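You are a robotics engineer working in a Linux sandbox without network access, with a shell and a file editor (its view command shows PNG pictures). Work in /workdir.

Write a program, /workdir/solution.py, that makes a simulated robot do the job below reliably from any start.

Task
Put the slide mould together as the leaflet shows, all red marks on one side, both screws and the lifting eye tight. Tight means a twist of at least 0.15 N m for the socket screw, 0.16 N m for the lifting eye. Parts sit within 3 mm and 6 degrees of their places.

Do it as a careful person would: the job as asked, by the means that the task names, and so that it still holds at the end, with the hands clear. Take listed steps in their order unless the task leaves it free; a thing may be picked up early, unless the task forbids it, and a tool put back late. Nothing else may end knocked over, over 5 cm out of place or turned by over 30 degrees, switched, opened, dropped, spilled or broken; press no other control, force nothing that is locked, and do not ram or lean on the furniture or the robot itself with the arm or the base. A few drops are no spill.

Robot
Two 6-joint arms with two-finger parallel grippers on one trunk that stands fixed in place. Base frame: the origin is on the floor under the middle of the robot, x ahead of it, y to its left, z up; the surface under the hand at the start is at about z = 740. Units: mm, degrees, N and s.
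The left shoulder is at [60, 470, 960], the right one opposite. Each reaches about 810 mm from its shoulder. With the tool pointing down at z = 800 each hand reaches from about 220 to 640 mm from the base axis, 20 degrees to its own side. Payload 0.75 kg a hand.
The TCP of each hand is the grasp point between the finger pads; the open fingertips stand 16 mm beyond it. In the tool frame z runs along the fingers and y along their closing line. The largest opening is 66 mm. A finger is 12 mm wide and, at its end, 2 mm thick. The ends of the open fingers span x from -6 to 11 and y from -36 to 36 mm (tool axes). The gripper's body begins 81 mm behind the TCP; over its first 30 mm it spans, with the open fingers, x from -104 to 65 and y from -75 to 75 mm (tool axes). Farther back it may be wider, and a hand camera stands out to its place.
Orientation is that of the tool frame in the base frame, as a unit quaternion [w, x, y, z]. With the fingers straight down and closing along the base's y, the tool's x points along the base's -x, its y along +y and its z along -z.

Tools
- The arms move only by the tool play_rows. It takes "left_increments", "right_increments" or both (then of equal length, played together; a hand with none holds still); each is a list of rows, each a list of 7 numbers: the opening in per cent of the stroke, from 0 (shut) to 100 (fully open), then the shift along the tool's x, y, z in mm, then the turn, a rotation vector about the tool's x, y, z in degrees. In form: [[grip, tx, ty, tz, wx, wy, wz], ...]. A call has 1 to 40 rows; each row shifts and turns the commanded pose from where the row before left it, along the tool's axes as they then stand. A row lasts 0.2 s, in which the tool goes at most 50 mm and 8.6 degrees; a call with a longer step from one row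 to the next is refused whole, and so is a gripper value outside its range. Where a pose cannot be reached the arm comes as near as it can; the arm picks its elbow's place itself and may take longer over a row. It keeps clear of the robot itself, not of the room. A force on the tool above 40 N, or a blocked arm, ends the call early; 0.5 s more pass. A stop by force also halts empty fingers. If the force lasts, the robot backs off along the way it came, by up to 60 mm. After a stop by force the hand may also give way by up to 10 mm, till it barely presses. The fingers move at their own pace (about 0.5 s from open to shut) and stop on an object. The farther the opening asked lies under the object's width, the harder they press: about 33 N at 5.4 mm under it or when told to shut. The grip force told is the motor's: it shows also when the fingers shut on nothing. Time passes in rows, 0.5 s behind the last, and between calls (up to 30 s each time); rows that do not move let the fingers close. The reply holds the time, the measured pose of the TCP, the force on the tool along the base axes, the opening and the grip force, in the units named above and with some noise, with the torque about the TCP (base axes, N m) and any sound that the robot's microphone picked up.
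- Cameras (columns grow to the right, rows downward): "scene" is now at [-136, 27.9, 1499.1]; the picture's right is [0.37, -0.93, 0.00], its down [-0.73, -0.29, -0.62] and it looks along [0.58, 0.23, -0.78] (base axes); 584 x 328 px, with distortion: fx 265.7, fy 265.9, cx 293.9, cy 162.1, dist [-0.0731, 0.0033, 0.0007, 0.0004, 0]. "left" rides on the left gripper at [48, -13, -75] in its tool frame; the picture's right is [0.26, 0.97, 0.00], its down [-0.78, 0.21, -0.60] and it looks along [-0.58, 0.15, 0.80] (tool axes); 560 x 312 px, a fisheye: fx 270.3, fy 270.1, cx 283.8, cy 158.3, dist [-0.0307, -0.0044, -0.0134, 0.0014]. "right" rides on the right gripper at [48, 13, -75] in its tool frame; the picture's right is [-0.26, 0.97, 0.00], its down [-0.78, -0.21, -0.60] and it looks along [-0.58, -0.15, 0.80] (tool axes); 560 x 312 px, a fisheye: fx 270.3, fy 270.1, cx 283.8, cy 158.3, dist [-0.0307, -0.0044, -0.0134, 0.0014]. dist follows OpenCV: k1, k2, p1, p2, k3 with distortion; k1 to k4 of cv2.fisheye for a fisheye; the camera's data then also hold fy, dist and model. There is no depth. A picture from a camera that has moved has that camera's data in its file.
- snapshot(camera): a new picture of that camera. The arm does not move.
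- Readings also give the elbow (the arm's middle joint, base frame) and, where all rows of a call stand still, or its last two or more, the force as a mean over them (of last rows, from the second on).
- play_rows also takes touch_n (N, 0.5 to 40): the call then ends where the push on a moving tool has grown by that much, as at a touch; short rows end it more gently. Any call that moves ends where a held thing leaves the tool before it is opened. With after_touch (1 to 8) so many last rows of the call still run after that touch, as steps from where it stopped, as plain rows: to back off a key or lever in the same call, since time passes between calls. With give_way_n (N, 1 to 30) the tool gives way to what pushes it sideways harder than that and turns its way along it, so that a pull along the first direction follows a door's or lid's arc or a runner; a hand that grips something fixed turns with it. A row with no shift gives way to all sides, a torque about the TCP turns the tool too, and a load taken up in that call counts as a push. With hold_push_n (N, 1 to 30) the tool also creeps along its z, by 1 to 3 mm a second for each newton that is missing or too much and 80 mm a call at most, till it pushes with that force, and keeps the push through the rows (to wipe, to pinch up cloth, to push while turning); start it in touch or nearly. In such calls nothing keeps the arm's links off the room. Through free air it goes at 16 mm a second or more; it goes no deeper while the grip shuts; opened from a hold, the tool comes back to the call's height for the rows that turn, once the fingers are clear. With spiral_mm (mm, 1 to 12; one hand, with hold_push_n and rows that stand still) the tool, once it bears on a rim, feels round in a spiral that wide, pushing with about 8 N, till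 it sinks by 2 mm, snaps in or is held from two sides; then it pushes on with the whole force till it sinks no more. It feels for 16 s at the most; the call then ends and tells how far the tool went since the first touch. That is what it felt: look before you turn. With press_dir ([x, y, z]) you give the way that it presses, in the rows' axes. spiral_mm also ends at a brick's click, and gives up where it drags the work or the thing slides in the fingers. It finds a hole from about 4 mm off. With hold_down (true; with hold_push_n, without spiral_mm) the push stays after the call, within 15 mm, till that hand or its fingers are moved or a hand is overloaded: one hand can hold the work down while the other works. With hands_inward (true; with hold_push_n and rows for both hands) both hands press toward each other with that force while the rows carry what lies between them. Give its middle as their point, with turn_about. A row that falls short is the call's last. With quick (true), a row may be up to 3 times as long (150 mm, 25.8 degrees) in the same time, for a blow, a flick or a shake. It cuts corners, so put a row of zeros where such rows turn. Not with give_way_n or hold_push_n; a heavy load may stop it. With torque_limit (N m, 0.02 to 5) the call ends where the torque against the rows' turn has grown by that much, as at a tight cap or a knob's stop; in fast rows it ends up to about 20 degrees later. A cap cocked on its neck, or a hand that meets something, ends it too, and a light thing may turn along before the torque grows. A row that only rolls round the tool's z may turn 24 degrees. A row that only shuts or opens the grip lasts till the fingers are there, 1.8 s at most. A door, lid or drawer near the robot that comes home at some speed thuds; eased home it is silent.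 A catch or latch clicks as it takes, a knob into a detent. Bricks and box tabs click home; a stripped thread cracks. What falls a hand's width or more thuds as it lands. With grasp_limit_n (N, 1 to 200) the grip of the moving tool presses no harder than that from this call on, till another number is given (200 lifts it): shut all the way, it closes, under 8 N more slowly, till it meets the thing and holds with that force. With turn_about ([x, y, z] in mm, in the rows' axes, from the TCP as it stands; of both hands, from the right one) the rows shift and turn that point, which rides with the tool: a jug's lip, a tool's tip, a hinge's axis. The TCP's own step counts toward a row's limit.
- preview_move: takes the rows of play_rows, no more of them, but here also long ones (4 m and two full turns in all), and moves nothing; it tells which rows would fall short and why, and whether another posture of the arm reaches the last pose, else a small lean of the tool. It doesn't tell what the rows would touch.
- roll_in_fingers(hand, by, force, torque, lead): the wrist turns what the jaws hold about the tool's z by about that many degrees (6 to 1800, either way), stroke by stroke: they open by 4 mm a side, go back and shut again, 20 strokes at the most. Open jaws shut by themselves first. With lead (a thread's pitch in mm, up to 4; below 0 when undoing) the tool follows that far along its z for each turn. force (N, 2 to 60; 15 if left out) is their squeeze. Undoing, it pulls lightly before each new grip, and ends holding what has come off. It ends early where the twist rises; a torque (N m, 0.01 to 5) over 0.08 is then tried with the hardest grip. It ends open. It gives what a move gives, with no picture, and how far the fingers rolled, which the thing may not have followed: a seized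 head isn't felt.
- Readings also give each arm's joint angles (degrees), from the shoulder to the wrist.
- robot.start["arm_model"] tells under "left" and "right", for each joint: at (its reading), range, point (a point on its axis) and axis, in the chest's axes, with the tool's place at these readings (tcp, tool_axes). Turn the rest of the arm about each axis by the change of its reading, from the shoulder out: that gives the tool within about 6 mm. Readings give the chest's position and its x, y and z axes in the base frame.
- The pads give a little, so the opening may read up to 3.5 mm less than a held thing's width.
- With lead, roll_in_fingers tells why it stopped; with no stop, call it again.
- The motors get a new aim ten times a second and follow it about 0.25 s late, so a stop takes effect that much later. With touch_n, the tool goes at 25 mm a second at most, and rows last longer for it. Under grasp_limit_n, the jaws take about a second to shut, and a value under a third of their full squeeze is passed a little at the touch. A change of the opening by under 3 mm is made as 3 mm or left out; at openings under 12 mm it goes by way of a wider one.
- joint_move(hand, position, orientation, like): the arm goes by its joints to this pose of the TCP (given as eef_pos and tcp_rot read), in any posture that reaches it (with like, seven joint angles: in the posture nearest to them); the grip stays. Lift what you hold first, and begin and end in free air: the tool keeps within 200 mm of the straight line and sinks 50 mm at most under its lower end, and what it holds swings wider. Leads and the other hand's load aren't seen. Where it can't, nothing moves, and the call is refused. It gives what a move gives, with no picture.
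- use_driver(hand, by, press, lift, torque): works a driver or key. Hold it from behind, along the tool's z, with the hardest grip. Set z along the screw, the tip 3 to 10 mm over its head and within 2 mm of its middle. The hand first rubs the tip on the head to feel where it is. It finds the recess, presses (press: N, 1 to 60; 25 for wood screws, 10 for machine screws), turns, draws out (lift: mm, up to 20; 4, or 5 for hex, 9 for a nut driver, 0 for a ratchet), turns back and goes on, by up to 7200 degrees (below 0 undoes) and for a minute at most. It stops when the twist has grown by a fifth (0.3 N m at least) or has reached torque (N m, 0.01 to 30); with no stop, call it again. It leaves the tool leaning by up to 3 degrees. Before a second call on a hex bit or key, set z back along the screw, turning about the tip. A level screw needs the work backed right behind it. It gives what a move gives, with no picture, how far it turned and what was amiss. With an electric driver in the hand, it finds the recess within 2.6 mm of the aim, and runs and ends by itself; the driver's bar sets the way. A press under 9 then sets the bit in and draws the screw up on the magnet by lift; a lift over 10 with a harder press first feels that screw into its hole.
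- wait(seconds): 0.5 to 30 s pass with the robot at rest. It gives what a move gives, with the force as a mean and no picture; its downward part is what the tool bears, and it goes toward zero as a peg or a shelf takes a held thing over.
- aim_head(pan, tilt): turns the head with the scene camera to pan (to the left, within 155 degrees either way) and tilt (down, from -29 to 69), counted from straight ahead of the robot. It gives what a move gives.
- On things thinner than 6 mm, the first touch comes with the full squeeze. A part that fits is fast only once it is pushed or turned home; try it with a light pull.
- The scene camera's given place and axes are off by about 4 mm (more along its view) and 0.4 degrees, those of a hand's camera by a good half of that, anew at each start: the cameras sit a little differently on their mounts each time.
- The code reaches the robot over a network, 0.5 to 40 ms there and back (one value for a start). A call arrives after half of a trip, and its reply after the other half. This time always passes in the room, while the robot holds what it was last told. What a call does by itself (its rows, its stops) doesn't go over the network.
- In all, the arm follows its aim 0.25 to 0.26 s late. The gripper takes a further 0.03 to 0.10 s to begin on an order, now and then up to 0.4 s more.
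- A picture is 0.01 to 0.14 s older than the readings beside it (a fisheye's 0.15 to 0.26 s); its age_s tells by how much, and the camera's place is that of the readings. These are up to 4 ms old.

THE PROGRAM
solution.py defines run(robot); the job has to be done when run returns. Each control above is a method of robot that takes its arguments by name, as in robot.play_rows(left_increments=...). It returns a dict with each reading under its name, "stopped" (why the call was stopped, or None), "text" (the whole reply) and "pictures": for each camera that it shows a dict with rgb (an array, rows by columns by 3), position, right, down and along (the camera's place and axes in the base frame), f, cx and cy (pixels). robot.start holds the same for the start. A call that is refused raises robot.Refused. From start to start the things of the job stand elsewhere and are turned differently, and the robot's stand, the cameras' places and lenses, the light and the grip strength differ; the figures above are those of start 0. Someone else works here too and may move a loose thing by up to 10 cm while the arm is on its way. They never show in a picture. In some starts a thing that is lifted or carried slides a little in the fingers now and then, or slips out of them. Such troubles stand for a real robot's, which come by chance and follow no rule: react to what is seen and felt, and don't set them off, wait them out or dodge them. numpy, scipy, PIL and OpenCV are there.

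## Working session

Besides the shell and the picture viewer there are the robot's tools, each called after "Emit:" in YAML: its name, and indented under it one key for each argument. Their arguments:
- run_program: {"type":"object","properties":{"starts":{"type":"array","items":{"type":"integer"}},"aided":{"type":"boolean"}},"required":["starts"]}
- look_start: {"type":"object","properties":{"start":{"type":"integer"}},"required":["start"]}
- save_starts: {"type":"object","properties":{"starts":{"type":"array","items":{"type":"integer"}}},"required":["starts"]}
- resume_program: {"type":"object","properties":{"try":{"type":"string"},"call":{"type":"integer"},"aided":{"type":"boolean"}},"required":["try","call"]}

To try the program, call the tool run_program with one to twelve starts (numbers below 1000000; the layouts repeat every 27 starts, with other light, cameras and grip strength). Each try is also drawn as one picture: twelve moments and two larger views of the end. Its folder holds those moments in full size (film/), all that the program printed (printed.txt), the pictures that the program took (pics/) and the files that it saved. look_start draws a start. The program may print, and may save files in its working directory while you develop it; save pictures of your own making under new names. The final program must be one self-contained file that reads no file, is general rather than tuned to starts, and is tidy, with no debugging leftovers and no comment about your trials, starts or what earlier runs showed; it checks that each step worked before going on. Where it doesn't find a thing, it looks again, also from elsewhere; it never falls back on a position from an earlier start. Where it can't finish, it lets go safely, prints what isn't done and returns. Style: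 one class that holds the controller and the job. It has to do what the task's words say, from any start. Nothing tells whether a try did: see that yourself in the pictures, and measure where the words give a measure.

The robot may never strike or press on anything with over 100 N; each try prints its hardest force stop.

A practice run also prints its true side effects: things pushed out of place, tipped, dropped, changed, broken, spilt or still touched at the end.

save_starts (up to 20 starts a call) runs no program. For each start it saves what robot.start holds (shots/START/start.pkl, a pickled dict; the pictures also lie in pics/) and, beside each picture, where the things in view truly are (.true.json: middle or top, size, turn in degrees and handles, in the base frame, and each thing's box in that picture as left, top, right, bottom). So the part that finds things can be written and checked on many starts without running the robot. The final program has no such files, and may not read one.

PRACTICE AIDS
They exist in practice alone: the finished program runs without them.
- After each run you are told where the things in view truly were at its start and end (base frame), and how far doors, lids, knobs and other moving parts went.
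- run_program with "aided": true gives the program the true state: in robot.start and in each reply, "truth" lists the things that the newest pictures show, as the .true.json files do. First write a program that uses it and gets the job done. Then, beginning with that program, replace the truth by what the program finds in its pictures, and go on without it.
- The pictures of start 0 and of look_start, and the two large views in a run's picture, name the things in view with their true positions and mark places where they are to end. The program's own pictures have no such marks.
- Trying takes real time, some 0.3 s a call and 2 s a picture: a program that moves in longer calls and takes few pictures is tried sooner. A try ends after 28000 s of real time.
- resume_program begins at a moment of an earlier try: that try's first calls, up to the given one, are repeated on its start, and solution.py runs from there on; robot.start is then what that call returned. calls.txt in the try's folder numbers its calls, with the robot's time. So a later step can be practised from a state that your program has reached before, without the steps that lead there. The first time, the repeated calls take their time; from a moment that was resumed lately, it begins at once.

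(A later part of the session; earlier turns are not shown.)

```bash
cd /workdir && head -c 29900 src/e_plan.py
```

```text
# ---------------------------------------------------------------- parts and how to hold them

PAD = 3.5
TIPS = np.array([(-1.4, 0, 16), (8.7, 0, 16)])
HOVER = 72.0
HOP_COST = 7.0
HAND_CORNERS = np.array([(x, side * y, z) for side in (1, -1) for x, y, z in (
    (16, 75, -81), (-16, 75, -81), (61, 18, -85), (56, 0, -72), (38, 45, -81), (-45, 45, -95), (-104, 25, -99),
    (-104, 25, -122))])
WRIST = np.vstack([lifted(circle(0, 0, 52, 8), z) for z in (-135, -160)])


def finger_points(opening):
    """Points on the outside of both fingers, in the tool frame."""
    blade = [(x, opening / 2 + y, 16 - up) for up in (0, 3, 7, 13, 22, 36, 58)
             for x in np.linspace(-1.4 - 0.35 * up, 8.7 + 0.19 * up, 3 + up // 12) for y in (0, 1 + 0.42 * up)]
    knuckle = [(x, opening / 2 + 25, z) for x, z in ((28, -50), (0, -60), (-33, -70))]
    return np.vstack([np.array(blade + knuckle) * (1, side, 1) for side in (1, -1)])


def body_points():
    """Points on the gripper's body, camera and wrist, in the tool frame."""
    rail = [(x, y, z) for x in (-18, 18) for y in np.linspace(-76, 76, 9) for z in (-80, -110)]
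    tail = [(x, y, np.interp(x, (-105, -45, -18), (-97, -93, -80))) for x in np.linspace(-105, -30, 5) for y in (-27, 0, 27)]
    camera = [(x, y, z) for x, z in ((42, -72), (58, -71), (66, -88), (75, -130)) for y in (-30, 0, 30)]
    return np.vstack([HAND_CORNERS, rail, tail, camera] + [lifted(circle(0, 0, 50, 8), z) for z in (-160, -220)])


def new_grasp(point, azimuth, lean, width, floor=None, play=14, cost=0.0, depth=4.0, resting=False, firm=False):
    """A pose of the tool in a part's frame: the pads meet at point, or with their tips at the height floor.

    The tool leans about its closing line. play is how much wider than the part the jaws open.
    resting: the tips stand on what the part lies on. firm: a thread can be started with it.
    held is the tool's pose once the part hangs in the fingers."""
    axes = turn(Z * azimuth) @ turn(-Y * lean) @ DOWN
    pose = frame(np.array(point, float) - axes @ (PAD, 0, 16 - depth), axes)
    if floor is not None:
        pose = raised(pose, floor - carry(pose, TIPS)[:, 2].min())
    opening = min(STROKE, width + play)
    return Record(pose=pose, held=pose, width=width, opening=opening, cost=cost, resting=resting, firm=firm, rough=False,
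                  short=max(0, -(floor or 0)), middle=np.array([PAD, 0, 16 - depth]),
                  fingers=np.vstack([finger_points(opening), finger_points(width)[::3]]),
                  snug=finger_points(width + 4))


def upright_grasps(point, width, floor, scale, most, azimuths=(0,), cost=0.0, leans=None, **options):
    """Grasps from above with leans up to most; the risk of a lean grows with its square over scale."""
    return [new_grasp((*point, 0), azimuth, lean, width, floor, cost=cost + (lean / scale) ** 2, **options)
            for azimuth in azimuths for lean in leans or range(-most, most + 1, 6)]


def lying_grasps(height, width, azimuths=(0,), leans=(50, 56, 62, 76, 90, 110, 124, 130), cost=30.0, sides=(1, -1), **options):
    """Grasps across a part that lies on its side."""
    return [new_grasp((0, 0, height), azimuth, lean * side, width, cost=cost, **options)
            for azimuth in azimuths for lean in leans for side in sides]


def rough(grasps):
    """The same grasps, marked as too unsure to put a part into its seat with."""
    return [Record(**{**vars(grasp), 'rough': True}) for grasp in grasps]


def off_centre(grasps, aside, cost):
    """The same grasps with the jaws set aside along their closing line, so that they draw the part to them as they shut."""
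    return [Record(**{**vars(grasp), 'pose': grasp.pose @ frame(aside * Y), 'cost': grasp.cost + cost}) for grasp in grasps]


def wall_grasps(side, x=3.5):
    """Grasps on a long wall of the cavity plate, whose weight will wedge it askew between the fingers.

    The best are set askew from the start; the others keep the hand farther in over the plate."""
    wall = frame((x, (43.45 + 0.07 * x) * side, 13))
    askew = shifted(wall, 1.5 * side * Y) @ frame(axes=turn(Z * 6 * side) @ turn(-X * 7 * side)) @ inverse(wall)
    droop = wall @ frame(axes=turn(-X * 2 * side)) @ inverse(wall)
    grasps = []
    for grasp, wide in zip(*(upright_grasps(wall[:2, 3], 35 - 0.14 * x, 1, 5, 18, (0, 180), play=play) for play in (14, 32))):
        pose = askew @ grasp.pose
        grasp.pose = raised(pose, 0.6 - carry(pose, grasp.fingers)[:, 2].min())
        grasp.held = wide.held = droop @ grasp.pose
        grasp.cost += 2 * (pose[0, 0] < 0)
        grasps += [grasp] + off_centre([wide], -12 * side * np.sign(pose[1, 1]), 6 + 2 * (pose[0, 0] < 0))
    return grasps


def on_side(height, angle, middle):
    """The pose on the table of a part that lies on its side."""
    return frame((0, 0, height), turn(X * angle)) @ frame((0, 0, -middle))


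def make_kinds():
    """Each kind of part: its colour, mass, grasps, and the ways in which it can rest on the table or perch on an edge."""
    kinds = {}

    def add(name, colour, grasps=(), rests=(np.eye(4),), round_=False, mass=0.0):
        shape = SHAPES[name]
        points = np.vstack([solid.points for solid in shape.solids])
        kinds[name] = Record(name=name, shape=shape, colour=colour, grasps=grasps, rests=rests, round=round_,
                             mass=mass, marks=[marks_of(shape, colour, rest) for rest in rests],
                             points=points, middle=(points.min(0) + points.max(0)) / 2, large=np.ptp(points[:, 0]) > 100,
                             rim=np.vstack([points, shape.edges[::4, :3]]), crown=Z * points[:, 2].max(),
                             perches=(), decks=(), sure=0.5, plain=0.3)

    both, upright = (0, 180), np.eye(4)
    add('base', 'grey')
    add('rack', 'any')
    across = upright_grasps((-5, 0), 52, 1.2, 7, 30, both)
    add('insert', 'light', across + off_centre(across, 4.5, 6) + off_centre(across, -4.5, 6)
        + upright_grasps((-65.4, 0), 17.3, 1.5, 14, 30, (90, 270), 12, play=10), mass=0.15)
    add('core', 'yellow', upright_grasps((0, 0), 42, 3, 9, 24, both, play=17)
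        + rough(upright_grasps((0, 0), 42, 1.5, 9, 0, both, leans=(-48, -42, -36, -30, 30, 36, 42, 48), play=17))
        + upright_grasps((0, 0), 42, 1.5, 9, 0, both, 40, (-36, -30, 30, 36), play=17), mass=0.68)
    add('top plate', 'light', upright_grasps((3, 0), 56, 13.5, 8, 24, both), mass=1.08)
    add('cavity plate', 'light', wall_grasps(1) + wall_grasps(-1), mass=1.39)
    add('pin', 'any', upright_grasps((0, 0), 12, 40, 9, 42) + rough(lying_grasps(36, 12, depth=2)),
        (upright, on_side(6, 90, 30)), True)
    add('screw', 'dark', upright_grasps((0, 0), 13, 45.5, 8, 30, firm=True) + lying_grasps(49, 13, depth=2),
        (upright, on_side(5.4, 86.8, 25)), True)
    add('washer', 'grey', upright_grasps((0, 0), 16, -2.5, 8, 30) + upright_grasps((0, 0), 16, 0, 2.5, 24, cost=2, resting=True),
        round_=True)
    for name, colour, width in (('size plug', 'yellow', 18), ('date plug', 'red', 14)):
        add(name, colour, upright_grasps((0, 0), width, 6.2, 7, 24, cost=1) + upright_grasps((0, 0), width, 2, 9, 30)
            + rough(lying_grasps(7, width, depth=2)), (upright, on_side(width / 2, 90, 5)), True)
    add('bush', 'dark', upright_grasps((0, 0), 24, 14, 10, 60) + rough(lying_grasps(19, 24)),
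        (upright, on_side(12, 90, 15), on_side(12.75, 180, 12.75)), True)
    fallen = on_side(8, 101, 26)
    add('eye', 'grey', upright_grasps((0, 0), 20, 11, 8, 24, both, play=10, resting=True, firm=True)
        + upright_grasps((0, 0), 7.6, 37, 12, 30, both, 9, play=22, firm=True)
        + lying_grasps(33, 36, (270,), range(51, 152, 10), 0, (1,), depth=5)
        + lying_grasps(33, 36, (90,), range(51, 152, 10), 0, (-1,), depth=5), (fallen,))
    further = rough(upright_grasps((0, 0.6), 50, 1.5, 14, 0, both, 8, (-55, -48, -36, 0, 36, 48, 55), play=16))
    for angle in range(-15, 200, 15):
        tube = carry(fallen, (13.2 * np.cos(np.radians(angle)), 0, 33 + 13.2 * np.sin(np.radians(angle))))
        further += upright_grasps(tube[:2], 9.4, max(0.5, tube[2] - 5), 10, 0, (90 - angle, 270 - angle), 3,
                                  (-24, -12, 0, 12, 24, 34, 41, 45, 49), play=14, resting=tube[2] < 6)
    for grasp in further:
        grasp.pose = grasp.held = inverse(fallen) @ grasp.pose
    kinds['eye'].grasps += further

    for kind in kinds.values():
        kind.slack = (2, 1, 2, 4, 5, 2) if kind.large else (2, 1, 2, 1, 3, 0)
    kinds['eye'].slack, kinds['washer'].slack = (2, 1, 0.7, 4, 2, 3), (2, 1, 0.3, 0.5, 1, 0)
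    for name, decks in (('rack', [22]), ('insert', [9]), ('base', [25]), ('cavity plate', [26]), ('top plate', [12, 30])):
        kinds[name].decks = decks
    for name in ('base', 'cavity plate', 'top plate'):
        height = kinds[name].decks[0]
        kinds[name].marks[0].append(('red', 0.3, lifted(np.linspace((-76, -54), (-44, -54), 8), height)))
    kinds['base'].marks[0].append(('light', -0.3, kinds['base'].marks[0][0][2][:20]))
    kinds['cavity plate'].marks[0].append(('grey', -0.4, lifted(np.linspace((-50, 0), (50, 0), 10), 20)))
    kinds['cavity plate'].crown = np.array([0, 44, 26])
    kinds['core'].crown[0] = DOME[0]
    kinds['core'].plain = 0.15
    kinds['eye'].sure, kinds['base'].sure = 0.4, 0.42
    ring, hole, rim = (carry(fallen, np.insert(circle(0, 33, radius, 16), 1, 0, 1)) for radius in (14, 5, 24))
    stem = carry(fallen, [(0, 0, 2), (0, 0, 5), (0, 0, 8), (-7, 0, 13), (7, 0, 13)])
    beside = np.vstack([rim[:11], rim[14:], carry(fallen, [(-11, 0, 2), (11, 0, 2), (0, 0, -6)])])
    kinds['eye'].marks = [[('grey', 0.65, ring), ('grey', 0.35, stem), ('grey', -0.2, hole), ('grey', -0.4, beside),
                           ('grey', -0.6, lifted(circle(0, 0, 37), 4))]]
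    kinds['eye'].perches = (on_side(5.3, 79, 33),)
    kinds['eye'].marks.append([('grey', weight, carry(kinds['eye'].perches[0] @ inverse(fallen), points))
                               for weight, points in ((0.8, stem), (-0.8, beside[-3:]))])
    kinds['washer'].marks[0][0] = ('grey', 1.0, lifted(circle(0, 0, 6.1), 1.6))
    kinds['washer'].marks[0].append(('grey', -0.3, lifted(circle(0, 0, 1.5, 5), 0)))
    kinds['rack'].marks = [[('dark', 0.2, np.array([(25, 0, 22), (75, 0, 22)]))]]
    return kinds


def new_seat(x, y, z, entry, short=0.0, spins=False, tight=False, thread=0.0):
    """A part's place on the base. It first meets the rim entry above that place, and is let go short above it.

    spins: it may face any way. tight: the jaws have little room. thread: how far it is screwed in from there."""
    return Record(place=frame((x, y, z)), entry=entry, short=short, spins=spins, tight=tight, thread=thread)


KINDS = make_kinds()
BODY_POINTS = body_points()
RACKED = ([('pin', (x, 50, 4)) for x in (-75, -25, 25, 75)] + [('screw', (x, 0, 4)) for x in (-75, -25)]
          + [('washer', (x, -52, 30)) for x in (-75, -25)] + [('size plug', (25, -50, 22)), ('date plug', (75, -50, 22))])
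STEPS = ([('insert', new_seat(0, 0, 25, 8)), ('size plug', new_seat(-49, 0, 25, 9, 4, True)),
          ('date plug', new_seat(18, 0, 25, 9, 4, True))]
         + [('pin', new_seat(x, y, 5, 20, 0, True)) for x, y in PIN_HOLES]
         + [('cavity plate', new_seat(0, 0, 25, 43, 6)), ('core', new_seat(0, 0, 42, 6.5, tight=True)),
            ('top plate', new_seat(0, 0, 51, 17)), ('eye', new_seat(*EYE_HOLE, 57.5, 5.5, 0, True, thread=5.5)),
            ('bush', new_seat(*BUSH_HOLE, 52, 11, 0, True))]
         + [('washer', new_seat(x, y, 63, 0, 0.7, True)) for x, y in SCREW_HOLES]
         + [('screw', new_seat(x, y, 24, 40.6, 0, True, thread=4.4)) for x, y in SCREW_HOLES])
EYE_STAND = new_seat(*BUSH_HOLE, 52, 11, 0, True)
# The jaws open to opening between strokes, and shut to about width, or to narrowest on flats. A thread runs freely for
# the share loose of its turns. It is tight once it has so many times (proofs) pushed the jaws apart by forced.
TURNING = {'screw': Record(opening=19, width=12, narrowest=10.2, fall=2.0, loose=1.0, forced=0.85, proofs=2),
           'eye': Record(opening=48, width=7.6, narrowest=6.4, fall=4.5, loose=0.75, forced=2.0, proofs=1)}

# ---------------------------------------------------------------- room

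CELL = 2.0
MAP_X, MAP_Y = np.arange(0, 900, CELL), np.arange(-700, 850, CELL)
SWEEP = [np.array([x, y, TABLE]) for x in (290, 520) for y in (-250, -50, 150, 350)]


def disc(diameter):
    cells = 2 * int(round(diameter / CELL / 2)) + 1
    return cv2.getStructuringElement(cv2.MORPH_ELLIPSE, (cells, cells))


def cells_of(points):
    return (np.clip(np.round((points[..., 0] - MAP_X[0]) / CELL), 0, len(MAP_X) - 1).astype(int),
            np.clip(np.round((points[..., 1] - MAP_Y[0]) / CELL), 0, len(MAP_Y) - 1).astype(int))


def outline_of(points):
    return cv2.convexHull(np.c_[cells_of(points)[::-1]].astype(np.int32))


def table_map(view, known):
    """What the scene picture shows besides the table and known bodies: wide areas, and all that needs a wide berth."""
    strange = sample(view, view.colours['any'] * uncovered(view, known), grid(MAP_X, MAP_Y, TABLE + 4)) > 0.5
    strange = strange.astype(np.uint8)
    for body in known:
        cv2.fillConvexPoly(strange, outline_of(carry(body.pose, body.kind.points)), 0)
    wide = cv2.morphologyEx(cv2.morphologyEx(strange, cv2.MORPH_CLOSE, disc(8)), cv2.MORPH_OPEN, disc(56))
    front = cv2.dilate(wide * (MAP_X < 270)[:, None], disc(8)) > 0
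    strange[front & ~np.roll(front, -16, 0)] = 0
    return wide > 0, strange > 0


def back_wall(wide):
    """Heights over the table of the leaflets, which lean back from where the bare table ends."""
    bare = ~wide & (MAP_X > TRUNK_FRONT)[:, None]
    behind = wide & (MAP_X > 530)[:, None] & (np.cumsum(bare, 0) * CELL > 60)
    behind = cv2.morphologyEx(np.maximum.accumulate(behind, 0).astype(np.uint8), cv2.MORPH_OPEN, np.ones((1, 61)))
    return np.minimum(270, np.cumsum(behind, 0) * CELL * 1.7 + 10 * behind)


def heights_of(bodies, wall):
    """A height map of the leaflets and some bodies."""
    tops = (TABLE + wall).astype(np.float32)
    for body in bodies:
        for solid in body.shape.solids:
            points = carry(body.pose, solid.points)
            layer = np.zeros_like(tops)
            cv2.fillConvexPoly(layer, outline_of(points), points[:, 2].max())
            np.maximum(tops, layer, out=tops)
    return tops


def new_room(bodies, wall, clutter):
    """Height maps of all that stands about, grown a little (near), more (wide) and much (far).

    free tells how far each place is from anything, known or not."""
    tops = heights_of(bodies, wall)
    taken = (tops > TABLE + 0.5) | (cv2.dilate(clutter.astype(np.uint8), np.ones((31, 31))) > 0)
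    return Record(near=cv2.dilate(tops, disc(4)), wide=cv2.dilate(tops, disc(12)), far=cv2.dilate(tops, np.ones((21, 21))),
                  free=cv2.distanceTransform((~taken).astype(np.uint8), cv2.DIST_L2, 3).clip(0, 500) * CELL)


def headroom(tops, poses, points):
    """For each pose, how high the lowest of the points is over a height map."""
    there = spread_over(poses, points)
    return (there[..., 2] - tops[cells_of(there)]).min(-1)


def trunk_gap(arm, poses, points):
    """For each pose of the tool, how far the hand and the points keep from the trunk, truly and as the robot reckons."""
    gaps = np.full(len(poses), 50.0)
    near = (poses[:, 0, 3] < TRUNK_FRONT + 220) & (poses[:, 2, 3] < TRUNK_TOP + 100)
    if near.any():
        there = spread_over(np.array([poses[near], as_read(arm, poses[near])]), np.vstack([points, HAND_CORNERS, WRIST]))
        true, read = np.maximum(there[..., 0] - TRUNK_FRONT, there[..., 2] - TRUNK_TOP).min(-1)
        gaps[near] = np.minimum(true + 4, read)
    return gaps


def clearance(arm, room, poses, points):
    """For each pose of the tool, how far the hand and the points keep from all that stands about."""
    return np.minimum(headroom(room.wide, poses, np.vstack([points, BODY_POINTS])), trunk_gap(arm, poses, points) + 4)


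def posture_costs(arm, tools):
    """How awkward each pose of the tool is for an arm; infinite where it is out of reach."""
    joints, spare = solve(arm, tools)
    cost = (4 * ramp(spare, 30, 6) + 20 * ramp(spare, 6, -2) + 3 * ramp(joints[..., 4], 35, 15) + 3 * ramp(np.abs(joints[..., 3]), 70, 160)
            + np.abs(joints[..., 5]) / 180 + 3 * ramp(np.abs(joints[..., 5]), 145, 165))
    good = (spare > 0) & (joints[..., 4] > 15) & (joints[..., 4] < 119) & (np.abs(joints[..., [3, 5]]) < 165).all(-1)
    return np.where(good, cost, np.inf)


def tool_costs(arm, room, tools, fingers, rise, tight=False):
    """The risk of having the tool at each of many poses, from which it must be able to rise."""
    costs = np.where(tools[:, 2, 2] < -0.4, posture_costs(arm, tools), np.inf)
    reached = np.flatnonzero(np.isfinite(costs))
    tools = tools[reached]
    sunk = -headroom(room.near, tools, fingers) - (6 if tight else 0)
    gap, trunk = headroom(room.wide, tools, BODY_POINTS), trunk_gap(arm, tools, fingers[::2])
    bad = (spread_over(tools, fingers)[..., 2].min(-1) < TABLE - 0.6) | (sunk > 4.5) | (gap < -3)
    bad |= (solve(arm, raised_all(tools, rise))[1] < 3) | (trunk < 0)
    extra = (4 * np.clip(sunk - 0.6, 0, None) + 2 * (headroom(room.wide, tools, fingers) < -0.6)
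             + 3 * np.clip(5 - gap, 0, None) + 2 * (headroom(room.far, tools, BODY_POINTS) < 10)
             + 3 * ramp(trunk, 16, 6) + 10 * ramp(trunk, 6, 0))
    costs[reached] += np.where(bad, np.inf, extra)
    return costs


def grasp_costs(arm, room, poses, grasp, seat, putting):
    """The risk of taking or putting a part with a grasp at each of many poses, on the table or in a seat."""
    if putting and seat and (grasp.rough or seat.thread and not grasp.firm):
        return np.full(len(poses), np.inf)
    tools = poses @ (grasp.held if putting else grasp.pose)
    tools[:, 2, 3] += max(seat.short if seat else 0, grasp.short) if putting else 0
    tight = bool(seat and seat.tight)
    costs = tool_costs(arm, room, tools, grasp.snug if tight else grasp.fingers, lift_from(seat), tight)
    return costs + 6 * ramp(solve(arm, tools)[1], 25, 6) if putting and seat else costs


def lift_from(seat):
    """How far a part is lifted straight up from its seat, or from the table."""
    return max(45, seat.entry + 25 if seat else 0)


def spins_of(pose, step=15):
    return np.array([pose @ flat(0, 0, 0, angle) for angle in range(0, 360, step)])


def new_station(poses, seat=None, cost=0.0):
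    """A place for a part, with all the poses that are as good as each other there."""
    return Record(poses=np.array(poses), seat=seat, cost=cost)


def table_stations(kind, room, rests, remotenesses, spacing=30):
    """Free places on the table where a part can be put down on its way: the best by each measure of remoteness."""
    places = grid(np.arange(240, 560, spacing / 2), np.arange(-400, 640, spacing / 2), TABLE).reshape(-1, 3)
    free = room.free[cells_of(places)]
    narrow = np.ptp(kind.points[:, 1]) / 2
    places, free = places[free > narrow + 7], free[free > narrow + 7]
    chosen, left = [], np.ones(len(places), bool)
    for remoteness in remotenesses:
        most = len(chosen) + 12600 / spacing ** 2
        for index in np.argsort(remoteness(places) - 1.5 * np.minimum(free, narrow + 40)):
            if len(chosen) < most and left[index]:
                chosen.append(places[index])
                left &= np.linalg.norm(places - places[index], axis=1) > spacing - 2
    stations = []
    for rest in rests:
        spinning = kind.round and abs(rest[2, 2]) > 0.9
        for place in chosen:
            for yaw in [0] if spinning else range(0, 360, 15):
                pose = flat(*place, yaw) @ rest
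                gap = room.free[cells_of(carry(pose, kind.rim))].min()
                if gap > 6:
                    poses = spins_of(pose, 15 if spinning else 90) if kind.round else [pose]
                    stations.append(new_station(poses, cost=4 * ramp(gap, 35, 6)))
    return stations


def distance_from(*points, least=0):
    """A measure of remoteness: how far places are from the farthest of some points, or least if that is more."""
    return lambda places: np.max([np.linalg.norm(places[:, :2] - point[:2], axis=1) for point in points], 0).clip(least)


def stations_for(kind, pose, arms, room, spacing):
    """Where a part may be put down: between the arms, or a plate near where it lies; the core by the left arm, too."""
    left, right = (arm.root[:3, 3] for arm in arms)
    if kind.name.endswith('plate'):
        return table_stations(kind, room, kind.rests, [distance_from(pose[:3, 3])], spacing)
    further = [distance_from(left, right + 140 * Y), distance_from(left, least=380)] if kind.name == 'core' else []
    rests = kind.rests[:1 if pose[2, 2] > 0.9 else 2]
    return table_stations(kind, room, rests, [distance_from(left, right, least=450), *further], spacing)


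def load_of(kind, hold):
    return Record(place=carry(hold, kind.middle), mass=kind.mass)


def slides_of(room, rim):
    """The shifts over the table for which a part with this rim has room."""
    shifts = np.array([[turn(Z * angle) @ X * length for length in range(10, 160, 10)] for angle in range(0, 360, 15)])
    gaps = room.free[cells_of(shifts[:, :, None] + rim)].min(-1)
    return shifts[np.minimum.accumulate(gaps, 1) >= min(6, room.free[cells_of(rim)].min())]


def best_slide(arm, room, tool):
    """The shift over the table that best eases the lifting of the part which the tool has just gripped."""
    shifts = np.vstack([0 * Z, slides_of(room, carry(tool @ arm.hold, arm.part.kind.rim))])
    tools = np.array([shifted(tool, shift) for shift in shifts])
    costs = np.maximum(strain(arm, tools, arm.load), LIFTABLE - 0.7) + np.linalg.norm(shifts, axis=1) / 500
    costs[1:] += tool_costs(arm, room, tools[1:], arm.grasp.snug, 45) / 30
    return shifts[costs.argmin()]


def slide_relief(kind, room, station, arm):
    """About how much strain (N m) sliding a part from a station can take off an arm's shoulder."""
    pose = station.poses[0]
    inward = unit((arm.root - pose)[:3, 3] * (1, 1, 0))
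    return 0 if station.seat else 0.02 * np.max(slides_of(room, carry(pose, kind.rim)) @ inward, initial=0)


def best_routes(kind, arms, room, stations):
    """For each arm and grasp that can take a part at the first station, the first hop on its least risky way to the last."""
    options = [(arm, number, grasp) for arm in arms for number, grasp in enumerate(kind.grasps)]
    costs = np.full((len(stations), len(options)), np.inf)
    choice = np.zeros(costs.shape, int)
    groups = {}
    for index, station in enumerate(stations):
        groups.setdefault((index > 0, id(station.seat), len(station.poses)), []).append(index)
    for members in groups.values():
        poses = np.concatenate([stations[index].poses for index in members])
        for column, (arm, _, grasp) in enumerate(options):
            table = grasp_costs(arm, room, poses, grasp, stations[members[0]].seat, members[0] > 0)
            table = table.reshape(len(members), -1)
            costs[members, column], choice[members, column] = table.min(1), table.argmin(1)
    fee = np.array([HOP_COST + grasp.cost for _, _, grasp in options])
    leaving = costs.copy()
    leaving[1:, [grasp.short > 0 for _, _, grasp in options]] = np.inf
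    relief = {arm.name: slide_relief(kind, room, stations[0], arm) for arm in arms}
    for column, (arm, _, grasp) in enumerate(options if kind.mass > 0.5 else []):
        tools = np.array([station.poses[index] for station, index in zip(stations, choice[:, column])]) @ grasp.held
        torques = strain(arm, tools, load_of(kind, inverse(grasp.held)))
        torques[0] -= relief[arm.name]
        leaving[:, column] += 5 * ramp(torques, LIFTABLE - 1, LIFTABLE) + 50 * ramp(torques, LIFTABLE, LIFTABLE + 2)
    remaining = np.full(len(stations), np.inf)
    for _ in range(5):
        remaining[0], remaining[-1] = np.inf, 0
        arrivals = costs + (remaining + [station.cost for station in stations])[:, None]
        totals = leaving + fee + arrivals.min(0)
        remaining = totals.min(1)
    return [Record(arm=arm, number=number, grasp=grasp, cost=totals[0, column], seat=stations[end].seat,
                   start=stations[0].poses[choice[0, column]], end=stations[end].poses[choice[end, column]])
            for column, ((arm, number, grasp), end) in enumerate(zip(options, arrivals.argmin(0)))
            if np.isfinite(totals[0, column])]


# ---------------------------------------------------------------- ways through the air


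def bulk(arm):
    """Points, in the tool frame, on the fingers and on what they hold."""
    held = [carry(arm.hold, arm.part.kind.points[::1 + len(arm.part.kind.points) // 200])] if arm.part else []
    return np.vstack([finger_points(arm.opening_read if arm.part else arm.opening)[::2]] + held)


def way_to(arm, room, start, end):
    """Joint angles for a way from one pose of the tool to another: up, across and down again."""
    points = bulk(arm)
    far = np.linalg.norm((start - end)[:2, 3]) > 130
    heavy = bool(arm.load and arm.load.mass > 0.5)
    wanted = 35 if arm.part and arm.part.kind.large else 14
    best = None
    for level in (80, 110, 140, 180, 230) if far else (0, 40, 80, 110, 140, 180):
        ends = [within_reach(arm, raised(pose, max(0, TABLE + level - carry(pose, points)[:, 2].min())), 8)
                if carry(pose, points)[:, 2].min() < TABLE + level - 3 else pose for pose in (start, end)]
        joints, spare = solve(arm, np.array(ends), 5)
        if spare.min() < 0:
            continue
        change = joints[1] - joints[0]
        count = int(np.abs(change * (1, 1, 1, 0.7, 0.7, 0.6)).max() / (2.2 if heavy else 3.6)) + 2
        share = (0.5 - 0.5 * np.cos(np.linspace(0, np.pi, count + 1)))[1:, None]
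        for lead in (0, 1, -1):
            across = joints[0] + change * (share + lead * share * (1 - share) * (1, -1, -1, 0, -1, 0))
            gaps = clearance(arm, room, np.array(ends + [pose_at(arm, angles) for angles in across]), points)
            gap = min(gaps[2:].min() - min(wanted, gaps[:2].min() - 4), 0) - 0.01 * max(0, wanted - gaps[:2].min()) * far
            if best is None or gap > best[0]:
                best = gap, ends, across
        if best[0] == 0:
            break
    if best is None:
        raise RuntimeError(f'the {arm.name} arm cannot reach there')
    _, ends, across = best
    up = [joint_path(arm, straight(arm, start, ends[0], 18))] if ends[0] is not start else []
    down = [joint_path(arm, straight(arm, ends[1], end, 18))] if ends[1] is not end else []
    return np.vstack(up + [across] + down)


def longest_run(costs, most):
    """First and last index of the cheapest stretch of finite costs, at most so long; longer is much better."""
    best = (np.inf, 0, 0)
    for first in range(len(costs)):
        for last in range(first + 3, min(len(costs), first + most + 1)):
            stretch = costs[first:last + 1]
            best = min(best, (stretch.max() / 2 + stretch.mean() + 90 / (last - first), first, last))
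    return best


def strokes_at(arm, room, foot, eye):
    """Poses of the tool, ten degrees apart and clockwise, for a stroke on a screw or the eye that starts at foot.

    They are at the height for its last turns; fall is how much higher they are for its first.
    On a screw the closing line stays level. The eye's round bar lets the tool roll about a leaning axis."""
    radial = heading(foot - arm.root[:3, 3])
    turning, best = TURNING['eye' if eye else 'screw'], None
    for lean in range(0, 37, 6) if eye else range(-36, 37, 6):
        if eye:
            leaning = turn(Z * radial) @ turn(-Y * lean) @ DOWN
            turns = [leaning @ turn(Z * roll) for roll in range(-180, 181, 10)]
            poses = np.array([frame(foot + 41.5 * Z - axes @ (2.5, 0, 6), axes) for axes in turns])
        else:
            hold = new_grasp((0, 0, 47.1), 0, lean, 13, depth=1.5).pose
            poses = np.array([flat(*foot, radial - angle) @ hold for angle in range(-180, 181, 10)])
        cost, first, last = longest_run(tool_costs(arm, room, poses, finger_points(turning.opening), 20), 19 if eye else 15)
        if eye and last - first < 19:
            continue
        if np.isfinite(cost) and (best is None or cost + (lean / 9) ** 2 < best.cost):
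            best = Record(arm=arm, cost=cost + (lean / 9) ** 2, poses=poses[first:last + 1], lean=lean, **vars(turning))
    return best


def first_stroke(arm, room, start, foot):
    """Joint angles that turn a firmly held part clockwise about its own upright axis, as far as there is room."""
    poses = np.array([flat(*foot, -angle) @ frame(-foot) @ start for angle in range(0, 181, 10)])
    joints, spare = solve(arm, poses)
    good = (spare > 4) & (headroom(room.near, poses, BODY_POINTS) > 2) & (np.abs(joints[:, 5] - joints[0, 5]) < 200)
    good &= np.abs(joints[:, 5] - arm.zeros[5]) < 167
    return joints[:max(1, np.argmin(np.r_[good, False]))]


def way_back(arm, start, poses):
    """Joint angles that take the open fingers back along a stroke, to its first pose."""
    joints = joint_path(arm, poses)
    here = joint_path(arm, [start])[0]
    nearest = np.abs(joints[:, 5] - here[5]).argmin()
    count = int(np.abs(joints[nearest] - here).max() / 8) + 1
    middle = carry(poses[nearest], (PAD, 0, 12))
    lead_in = [pose_at(arm, here + (joints[nearest] - here) * (index + 1) / count) for index in range(count)]
    lead_in = [shifted(pose, middle - carry(pose, (PAD, 0, 12))) for pose in lead_in[:-1]]
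    return np.vstack(([joint_path(arm, lead_in)] if lead_in else []) + [joints[nearest::-1]])


def sweep_of(arm, start, end):
    """By how many
```

```bash
cd /workdir && tail -c +29901 src/e_plan.py; cat src/b_shapes.py; cat dev/g_debug.py; cat dev/build.py
```

```text
 degrees the tool has turned clockwise, seen from above, between two sets of joint angles."""
    headings = [heading(pose_at(arm, start + (end - start) * share)[:3, 1]) for share in np.linspace(0, 1, 6)]
    return -sum((b - a + 180) % 360 - 180 for a, b in zip(headings, headings[1:]))
def finger_shape(opening):
    """Both fingers in the tool frame at a given opening; they show by their outline."""
    blade = [(8.17, 0, 15.6), (-1.85, 0, 15.85), (8.17, 1, 15.6), (-1.85, 1, 15.85),
             (19, 4.6, -42), (20, 25.5, -42), (-22.1, 5.5, -42), (-22.1, 20, -42)]
    knuckle = [(18.47 + 8.72 * np.cos(a), y, -50.1 + 9.27 * np.sin(a))
               for a in np.arange(24) * np.pi / 12 for y in (5, 25.3)]
    root = [(-22.1, 5.5, -42), (-22.1, 20, -42), (-33.7, 8.7, -75), (-33.7, 20, -75),
            (19, 25.5, -75), (19, 6, -75), (19, 25.5, -55), (19, 6, -55)]
    pieces = [(np.array(piece) + (0.5, opening / 2, 0.25)) * (1, side, 1)
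              for side in (1, -1) for piece in (blade, knuckle, root)]

    def outline(eye):
        ahead = unit(-eye)
        across = unit(np.cross(ahead, Y))
        rows = []
        for index in (0, 1, 3, 4):
            piece = pieces[index]
            image = (piece - eye) / ((piece - eye) @ ahead)[:, None]
            hull = piece[ConvexHull(np.c_[image @ across, image @ np.cross(ahead, across)]).vertices]
            for a, b in zip(hull, np.roll(hull, -1, 0)):
                count = max(1, int(np.linalg.norm(b - a) / 1.5))
                points = a + (b - a) * ((np.arange(count) + 0.5) / count)[:, None]
                keep = points[:, 0] > (17 if index in (1, 4) else -99)
                for other, solid in enumerate(shape.solids):
                    if other != index:
                        keep &= ~blocked(eye, eye + 4 * (points - eye), solid.planes, 0.7)
                rows.append(np.c_[points, np.tile(np.r_[unit(b - a), -1], (count, 1))][keep])
        return np.vstack(rows)

    shape = new_shape(outline)
    shape.solids = [solid_of(piece) for piece in pieces]
    return shape


def eye_shape(stem=11.0, collar=4.3, centre=33.0, major=14.0, minor=3.85, wide=10.0, thin=3.7):
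    """The lifting eye: stem along z from 0 up, ring in the x-z plane."""
    angles = np.radians(np.arange(-55, 236, 10))
    spine = np.c_[major * np.cos(angles), 0 * angles, centre + major * np.sin(angles)]
    along = np.c_[-np.sin(angles), 0 * angles, np.cos(angles)]

    def outline(eye):
        side = minor * unit(np.cross(along, eye - spine))
        return np.vstack([np.c_[spine + sign * side, along, np.zeros(len(side))] for sign in (-1, 1)])

    shape = new_shape(outline)
    add_rod(shape, 0, 0, thin, 0, stem, top=False, foot='under')
    add_rod(shape, 0, 0, wide, stem, stem + collar, foot='under')
    corners = 0.8 * minor * np.vstack([np.eye(3), -np.eye(3)])
    shape.solids += [solid_of(np.vstack([a + corners, b + corners])) for a, b in zip(spine[:-4:4], spine[4::4])]
    return shape


def dome_outline(eye):
    """The outline of the dome on the core."""
    eye = (eye - DOME) / DOME_RADII
    across = unit(np.cross(eye, Z + 0.01 * Y))
    ring = circle(0, 0, np.sqrt(max(0.01, 1 - 1 / (eye @ eye))), 56) @ [across, np.cross(unit(eye), across)]
    points = (ring + eye / (eye @ eye)) * DOME_RADII + DOME
    return np.c_[points, unit(np.cross(eye, ring) * DOME_RADII), np.zeros(len(ring))][points[:, 2] > 9]


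def sole(half, count=72):
    """A smooth closed outline, mirrored about x, through points from the toe to the heel."""
    half = np.array(half, float)
    points = np.vstack([half, (half * (1, -1))[-2::-1]])
    run = np.r_[0, np.cumsum(np.linalg.norm(np.diff(points, axis=0), axis=1))]
    return CubicSpline(run, points, bc_type='periodic')(np.arange(count) * run[-1] / count)


def plate_shape(height, pin_radius, screw_radius, solid=True):
    shape = new_shape()
    add_block(shape, box(-115, 115, -60, 60), 0, height, solid=solid)
    for x, y in PIN_HOLES:
        add_ring(shape, x, y, height, pin_radius, shade=1)
    for x, y in SCREW_HOLES:
        add_ring(shape, x, y, height, screw_radius, shade=1)
    add_line(shape, box(-80, -40.2, -57.8, -50.1), height, 'mark', 3)
    return shape


def make_shapes():
    """Every part has its origin in the middle of its underside, and +x toward the toe."""
    shapes = {name: new_shape() for name in ('insert', 'core', 'rack', 'pin', 'screw', 'washer', 'size plug',
                                             'date plug', 'bush')}
    shapes['base'] = base = plate_shape(25, 5.9, 3.7)
    for x in (-20, 52):
        add_rod(base, x, 0, 2.9, 25, 31, top=False)

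    shapes['cavity plate'] = cavity = plate_shape(26, 6.5, 4.2, solid=False)
    hollow = sole([(76, 0), (71.3, 15), (58, 25.9), (35, 30.6), (5, 27.9), (-25, 23.6), (-50, 23.5),
                   (-65, 20.5), (-74.2, 11), (-76, 0)])
    add_line(cavity, hollow, 26, 'mark', 99, 1)
    for outline in (box(-89, -76, -7.5, 7.5), box(76, 89, -7.5, 7.5)):
        add_line(cavity, outline, 26, 'mark', 2.5)
    x, y = np.abs(cavity.edges[:, :2].T)
    cavity.edges = cavity.edges[(x < 70) | (x > 77) | (y > 8.5)]
    for side in (-1, 1):
        add_solid(cavity, box(-115, 115, 30.6, 60) * (1, side), 0, 26)
        add_solid(cavity, np.array([(-115, 23.6), (-25, 23.6), (20, 30.6), (-115, 31)]) * (1, side), 0, 26)
        add_solid(cavity, box(76, 115, -31, 31) * (side, 1), 0, 19)
        add_solid(cavity, box(89, 115, -31, 31) * (side, 1), 0, 26)

    shapes['top plate'] = top = plate_shape(12, 6.5, 4.25)
    add_ring(top, *BUSH_HOLE, 12, 6.25, shade=1)
    add_ring(top, *EYE_HOLE, 12, 3.8, shade=1)
    add_block(top, box(-17, 53, -28, 28), 12, 30)

    insert = shapes['insert']
    outline = sole([(75, 0), (70.1, 15), (58, 26.3), (35, 29.7), (5, 27.4), (-25, 22.7), (-50, 22.7),
                    (-65, 19.6), (-73.5, 11), (-75, 0)])
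    add_line(insert, outline, 9, 'top', 99)
    add_line(insert, outline[::2], 0, 'foot', 99)
    for x, radius in ((-49, 9.2), (-20, 3.1), (18, 7.2), (52, 3.1)):
        add_ring(insert, x, 0, 9, radius, shade=1)
    add_solid(insert, outline[::3][outline[::3, 0] > -26], 0, 9)
    add_solid(insert, outline[::3][outline[::3, 0] < -15], 0, 9)

    core = shapes['core']
    core.outline = dome_outline
    outline = sole([(71.3, 0), (64.5, 12.6), (55.5, 19.1), (35, 23.4), (5, 21.4), (-25, 17.3), (-50, 16.3),
                    (-61, 14.6), (-68.1, 8.3), (-66.1, 0)])
    add_line(core, outline, 9, 'top', 99)
    add_line(core, outline[::2], 0, 'foot', 99)
    core.edges = core.edges[np.abs(core.edges[:, 1]) > 7]
    first = len(core.edges)
    add_block(core, box(-88, 88, -6.4, 6.4), 2.5, 9, 2.5)
    core.edges = core.edges[(np.arange(len(core.edges)) < first) | (np.abs(core.edges[:, 0]) > 70)]
    add_solid(core, outline[::3][outline[::3, 0] > -26], 0, 9)
    add_solid(core, outline[::3][outline[::3, 0] < -15], 0, 9)
    ball = np.vstack([lifted(circle(0, 0, np.sqrt(1 - u * u), 10), u) for u in (-0.2, 0.3, 0.7, 0.98)])
    core.solids.append(solid_of(ball * DOME_RADII + DOME))

    rack = shapes['rack']
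    add_block(rack, box(-105, 105, -80, 80), 0, 22, 6)
    add_ring(rack, 25, 0, 22, 6.25, shade=1)
    add_ring(rack, 75, 0, 22, 4.15, shade=1)
    for x in (-75, -25):
        add_block(rack, box(x - 3.5, x + 3.5, -72, -32), 22, 30, 4)

    add_rod(shapes['pin'], 0, 0, 5.95, 0, 56, top=False, foot=None)
    add_rod(shapes['pin'], 0, 0, 5.95, 56, 63, 3.5, foot=None)
    add_ring(shapes['pin'], 0, 0, 0, 5.4, 'foot')
    add_rod(shapes['screw'], 0, 0, 3.95, 0, 45, top=False)
    add_rod(shapes['screw'], 0, 0, 6.4, 45, 53)
    add_rod(shapes['washer'], 0, 0, 8, 0, 1.6, foot=None)
    shapes['washer'].rods.clear()
    add_ring(shapes['washer'], 0, 0, 1.6, 4.3)
    add_rod(shapes['size plug'], 0, 0, 8.95, 0, 10)
    add_rod(shapes['date plug'], 0, 0, 6.95, 0, 10)
    add_rod(shapes['bush'], 0, 0, 5.95, 0, 11, top=False)
    add_rod(shapes['bush'], 0, 0, 11.95, 11, 25.5)
    shapes['eye'] = eye_shape()
    shapes['grey of the eye'] = eye_shape(10.8, 5.0, 33.0, 13.8, 3.45, 9.0, 3.3)
    return shapes


TABLE = 740.0
TRUNK_FRONT, TRUNK_TOP = 179.0, 844.0
PIN_HOLES = [(-100, -43), (-100, 43), (100, -43), (100, 43)]
SCREW_HOLES = [(0, -46), (0, 46)]
BUSH_HOLE, EYE_HOLE = (-45, 0), (85, 0)
DOME, DOME_RADII = np.array([18.2, 0, 12.3]), np.array([27.1, 20.1, 14.9])
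SHAPES = make_shapes()


import pickle,os,time,traceback
np.set_printoptions(precision=2,suppress=True,linewidth=200)
NAMES={'mould base':'base','tread insert':'insert','last core':'core','parts rack':'rack','guide pin':'pin','socket screw':'screw','sprue bush':'bush','lifting eye':'eye'}
DBG=Record(out=None,calls=[],truth={},T={},n=0,lags=[],views=[],summary=[],trouble=0)
class Skip(KeyboardInterrupt): pass
def wrap(a): return (a+180)%360-180
def _log(s,*a):
    if DBG.out is None: DBG.out=open('out.txt','w');os.makedirs('dbg',exist_ok=True)
    print('%d'%len(DBG.calls),*[('%.2f'%x if isinstance(x,(float,np.floating)) else np.array(x) if isinstance(x,list) and x and isinstance(x[0],float) else x) for x in a],file=DBG.out,flush=True)
    if a[0]=='TROUBLE':
        DBG.summary.append('%d:%s'%(len(DBG.calls),str(a[1])[:60]));DBG.trouble+=1
        pickle.dump(dict(things=[(t.name,t.pose,t.on and t.on.name,t.place) for t in s.things],wall=s.wall,clutter=s.clutter,offside=s.offside,arms=[(a.root,a.zeros) for a in s.arms]),open('dbg/state%d.pkl'%len(DBG.calls),'wb')) if 'no way' in str(a[1]) or 'no room' in str(a[1]) else 0
        if DBG.trouble>MAXTROUBLE or sum('nowhere' in x for x in DBG.summary[-2:])==2: raise Skip
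def _record(s,tool,o,r):
    DBG.calls.append((tool,o,{k:v for k,v in r.items() if k not in('pictures','text')}))
    if r.get('truth'):
        DBG.T={}
        for t in r['truth']: DBG.T.setdefault(NAMES.get(t['name'],t['name']),[]).append(t)
        DBG.truth.update(DBG.T)
    ex=[l for l in r['text'].split('\n') if not l.startswith(('left_','right_','time_s','chest','head pan','taken','stops so far')) and 'allow a turn' not in l]
    if ex: s.log('  !',' | '.join(ex).replace('; the commanded pose is now the measured one',''))
def _truth(name,p):
    L=DBG.T.get(name,[])
    if not L: return 'T?'
    t=min(L,key=lambda t:np.linalg.norm(np.array(t['centre'])-p));return t
def _cmp(thing,pose):
    c=middle_of(thing,pose) if thing.name!='eye' else carry(pose,(0,0,26));t=_truth(thing.name,c)
    if t=='T?': return t
    return 'dT %s yaw %d tilt %d foot %d(%d)'%((c-t['centre'])[:2].round(1),0 if thing.kind.round else wrap(yaw_of(pose)-t['yaw']),t['tilt'],t['foot_top_z'][0]-740,pose[2,3]-740)
def _draw(v,bodies,name,others=(),tinted=False):
    s=2;im=cv2.resize((255*(np.asarray(v.data['rgb'])/255.)**.8).astype(np.uint8),None,fx=s,fy=s,interpolation=cv2.INTER_CUBIC)
    for b in bodies:
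        e=visible(v,b,list(bodies)+list(others))
        if not len(e): continue
        _,px,n=trace(v,b.pose,e);o,st=match(v.tint_slopes if tinted else v.slopes,px,n,e[:,6],.8)
        for p,oo,ss in zip(px,o,st): cv2.circle(im,tuple(np.round(((p+.5)*s-.5)*16).astype(int)),14,(0,255,0) if abs(oo)<1 and ss>.15 else (255,0,255),-1,cv2.LINE_AA,4)
    im=im[::-1,::-1] if v.fisheye else im
    cv2.imwrite('dbg/%04d_%s.jpg'%(len(DBG.calls),name.replace(' ','')),im[...,::-1],[cv2.IMWRITE_JPEG_QUALITY,88])
def _note_fit(s,what,v,thing,f):
    s.log(' ',what,thing.name,f.score,f.seen if len(f.seen)<3 else sum(f.seen),step_between(thing.pose,f.pose) if thing.pose is not None else '',_cmp(thing,f.pose))
    _draw(v,[new_body(thing.shape,f.pose)]+[new_body(r.shape,f.pose@r.place) for r in s.riders(thing)],what+'_'+thing.name,s.near(f.pose[:3,3],thing),thing.name=='eye' and f.pose[2,3]<770)
def _note_guesses(s,v,thing,G):
    s.log('  guesses',thing.name,'hand' if v.fisheye else 'scene',' '.join('(%d,%d %d e%d c%d)'%(*middle_of(thing,g.pose)[:2],yaw_of(g.pose),g.score*100,g.colour*100) for g in G[:5]),_cmp(thing,G[0].pose) if G else '')
    if G: _draw(v,[new_body(thing.shape,g.pose) for g in G[:1]],'guess_'+thing.name,(),thing.name=='eye')
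def _note_hold(s,v,arm,b):
    P=s.tool(arm)@b.pose;pv=frame(arm.grasp.middle);s.log('  hold',arm.part.name,b.score,b.seen,step_between(pv,b.pose@inverse(arm.hold)@pv),'tilt %.1f'%angle_between(P[:3,2],Z),_cmp(arm.part,P))
    _draw(v,[new_body(arm.part.shape,b.pose)],'hold_'+arm.part.name)
def _note_view(s,arm,v):
    DBG.views.append(dict(call=len(DBG.calls),arm=arm.name,data={k:x for k,x in v.data.items() if k!='rgb'},tool=s.tool(arm),mount=arm.mount.copy(),opening=arm.opening_read,part=arm.part and arm.part.name,hold=arm.hold,joints=s.joints(arm),
        things=[(t.name,t.pose,t.on and t.on.name,t.place) for t in s.things],T=DBG.T))
def _note_lag(s,arm,q,run,free):
    if free: DBG.lags.append((arm.name,q,run,s.joints(arm)-arm.aim,s.joints(arm)-q,arm.load and (arm.load.place,arm.load.mass)))
def _note_route(s,part,r):
    G=r.start@r.grasp.pose;H=r.end@r.grasp.pose
    s.log('ROUTE t=%d'%s.now['time_s'],part.name,r.arm.name,'grasp',r.number,'cost %.1f'%r.cost,'lean %d->%d'%(angle_between(G[:3,2],-Z),angle_between(H[:3,2],-Z)),r.start[:3,3].round(),'->',r.end[:3,3].round(),'seat' if r.seat else 'table')
def _note_calibration(s):
    for a in s.arms: s.log('zeros',a.name,a.zeros,step_between(a.told.root,a.root))
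def _note_world(s):
    for t in s.things[:8]:
        DBG.T=DBG.truth;s.log('world',t.name,None if t.pose is None else (t.pose[:2,3].round(),_cmp(t,t.pose)))
def _rel(s,part):
    c=middle_of(part) if part.name!='eye' else carry(part.pose,(0,0,26));t=_truth(part.name,c);B=DBG.truth.get('base')
    if t=='T?' or not B: return None
    B=flat(*B[0]['centre'][:2],TABLE,B[0]['yaw']);return carry(inverse(B),t['centre'])[:2]-carry(inverse(s.base.pose),c)[:2],t['foot_top_z'][0]-part.pose[2,3],t['tilt']
def _note_done(s,part,h):
    r=_rel(s,part);s.log('DONE' if part.done else 'NOTHOME',part.name,h,_cmp(part,part.pose),r and r[0])
    if part.done and r and (np.linalg.norm(r[0])>3.5 or r[2]>3 or abs(r[1])>2.5): DBG.summary.append('%d:BAD %s %s'%(len(DBG.calls),part.name,r))
    if not part.done: DBG.summary.append('%d:NOTHOME %s'%(len(DBG.calls),part.name))
    if part.name==STOPAFTER and all(t.done for t in s.things if t.name==part.name): raise KeyboardInterrupt
DBG.feel=[]
def _note_feel(s,arm): DBG.feel.append('%.1f/%d'%(s.reading(arm,'opening'),-100*(np.array(s.reading(arm,'torque'))@s.told_pose(arm)[:3,2])))
def _note_stroke(s,arm,part,turned,angle,width,stop,poses,twist,error,shift,sag):
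    s.log('  stroke %d +%d of %d'%(turned,angle,10*len(poses)-10),'w',width,'stop' if stop else '','forced',twist,'err',error,'shift',shift,'sag',sag,' '.join(DBG.feel));DBG.feel.clear()
    if STROKELOOK: s.call('snapshot',camera=arm.name);t=_truth(part.name,s.tool(arm)[:3,3]);s.log('     ',t if t=='T?' else (t['centre'],t['yaw'],t['tilt'],t['foot_top_z']))
for _k,_v in list(globals().items()):
    if _k in('_log','_record') or _k.startswith('_note_'): setattr(MouldJob,_k[1:],_v)
MAXTROUBLE,STOPAFTER,STROKELOOK,DROP,DROPONLY=6,None,False,0,None
_call,_glide,_assemble=MouldJob.call,MouldJob.glide,MouldJob.assemble;RNG=np.random.default_rng();DBG.free=False;DBG.dropped=0
def call(s,tool,**o):
    arm=tool=='play_rows' and next(a for a in s.arms if a.name+'_increments' in o)
    if arm and DROP and DBG.free and arm.part and DBG.dropped<1 and (not DROPONLY or arm.part.name in DROPONLY):
        key=arm.name+'_increments';rows=o[key]
        for k,r in enumerate(rows):
            if RNG.random()<np.linalg.norm(r[1:4])/DROP*{'pin':.5,'cavity plate':2,'top plate':2}.get(arm.part.name,1):
                rows=[[100*min(66,arm.grasp.width+10)/66 if i>=k else r[0],*r[1:]] for i,r in enumerate(rows[:k+2])]
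                reply=_call(s,tool,**{**o,key:rows});DBG.dropped+=1;s.log('INJECTED',arm.part.name,(s.tool(arm)@arm.hold)[:3,3].round())
                return dict(reply,stopped='it left the tool')
    return _call(s,tool,**o)
def glide(s,arm,path,free=True,**o):
    DBG.free=free
    try: return _glide(s,arm,path,free,**o)
    finally: DBG.free=False
def assemble(s,name,seat):
    DBG.trouble=DBG.dropped=0
    try: _assemble(s,name,seat)
    except (Skip,RuntimeError):
        DBG.summary.append('SKIP '+name);s.log('SKIP',name)
        if KINDS[name].large or not DROP: raise KeyboardInterrupt
        L=[t for t in s.things if t.name==name and not t.done];max(L,key=lambda t:(t.last is not None)+len(t.tried)).done=True
        for a in s.arms:
            if a.part: s.lay_down(a)
        s.recover()
MouldJob.call,MouldJob.glide,MouldJob.assemble=call,glide,assemble
def run(robot):
    s=MouldJob(robot);t=time.process_time()
    try: s.run()
    except KeyboardInterrupt: pass
    except Exception: s.log(traceback.format_exc());print('CRASH',traceback.format_exc()[-300:])
    finally:
        print('t=%d cpu=%d done=%d'%(s.now['time_s'],time.process_time()-t,sum(t.done for t in s.things)),'; '.join(DBG.summary).replace('the ','').replace(' slipped out of fingers','!').replace(' is nowhere to be seen',' LOST')[:600])
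        pickle.dump(dict(calls=DBG.calls,views=DBG.views,lags=DBG.lags),open('log.pkl','wb'))
import sys,glob,ast,re
src='\n\n'.join(open(f).read().strip('\n')+'\n' for f in sorted(glob.glob('/workdir/src/[a-f]_*.py')))
if sys.argv[1:2]==['final']:
    src=''.join(l for l in src.splitlines(True) if not l.rstrip().endswith('#D'))
else:
    src+='\n'+open('/workdir/dev/g_debug.py').read()+'\n'+'\n'.join(sys.argv[1:])+'\n'
ast.parse(src);open('/workdir/solution.py','w').write(src);print(src.count('\n'),'lines')
```

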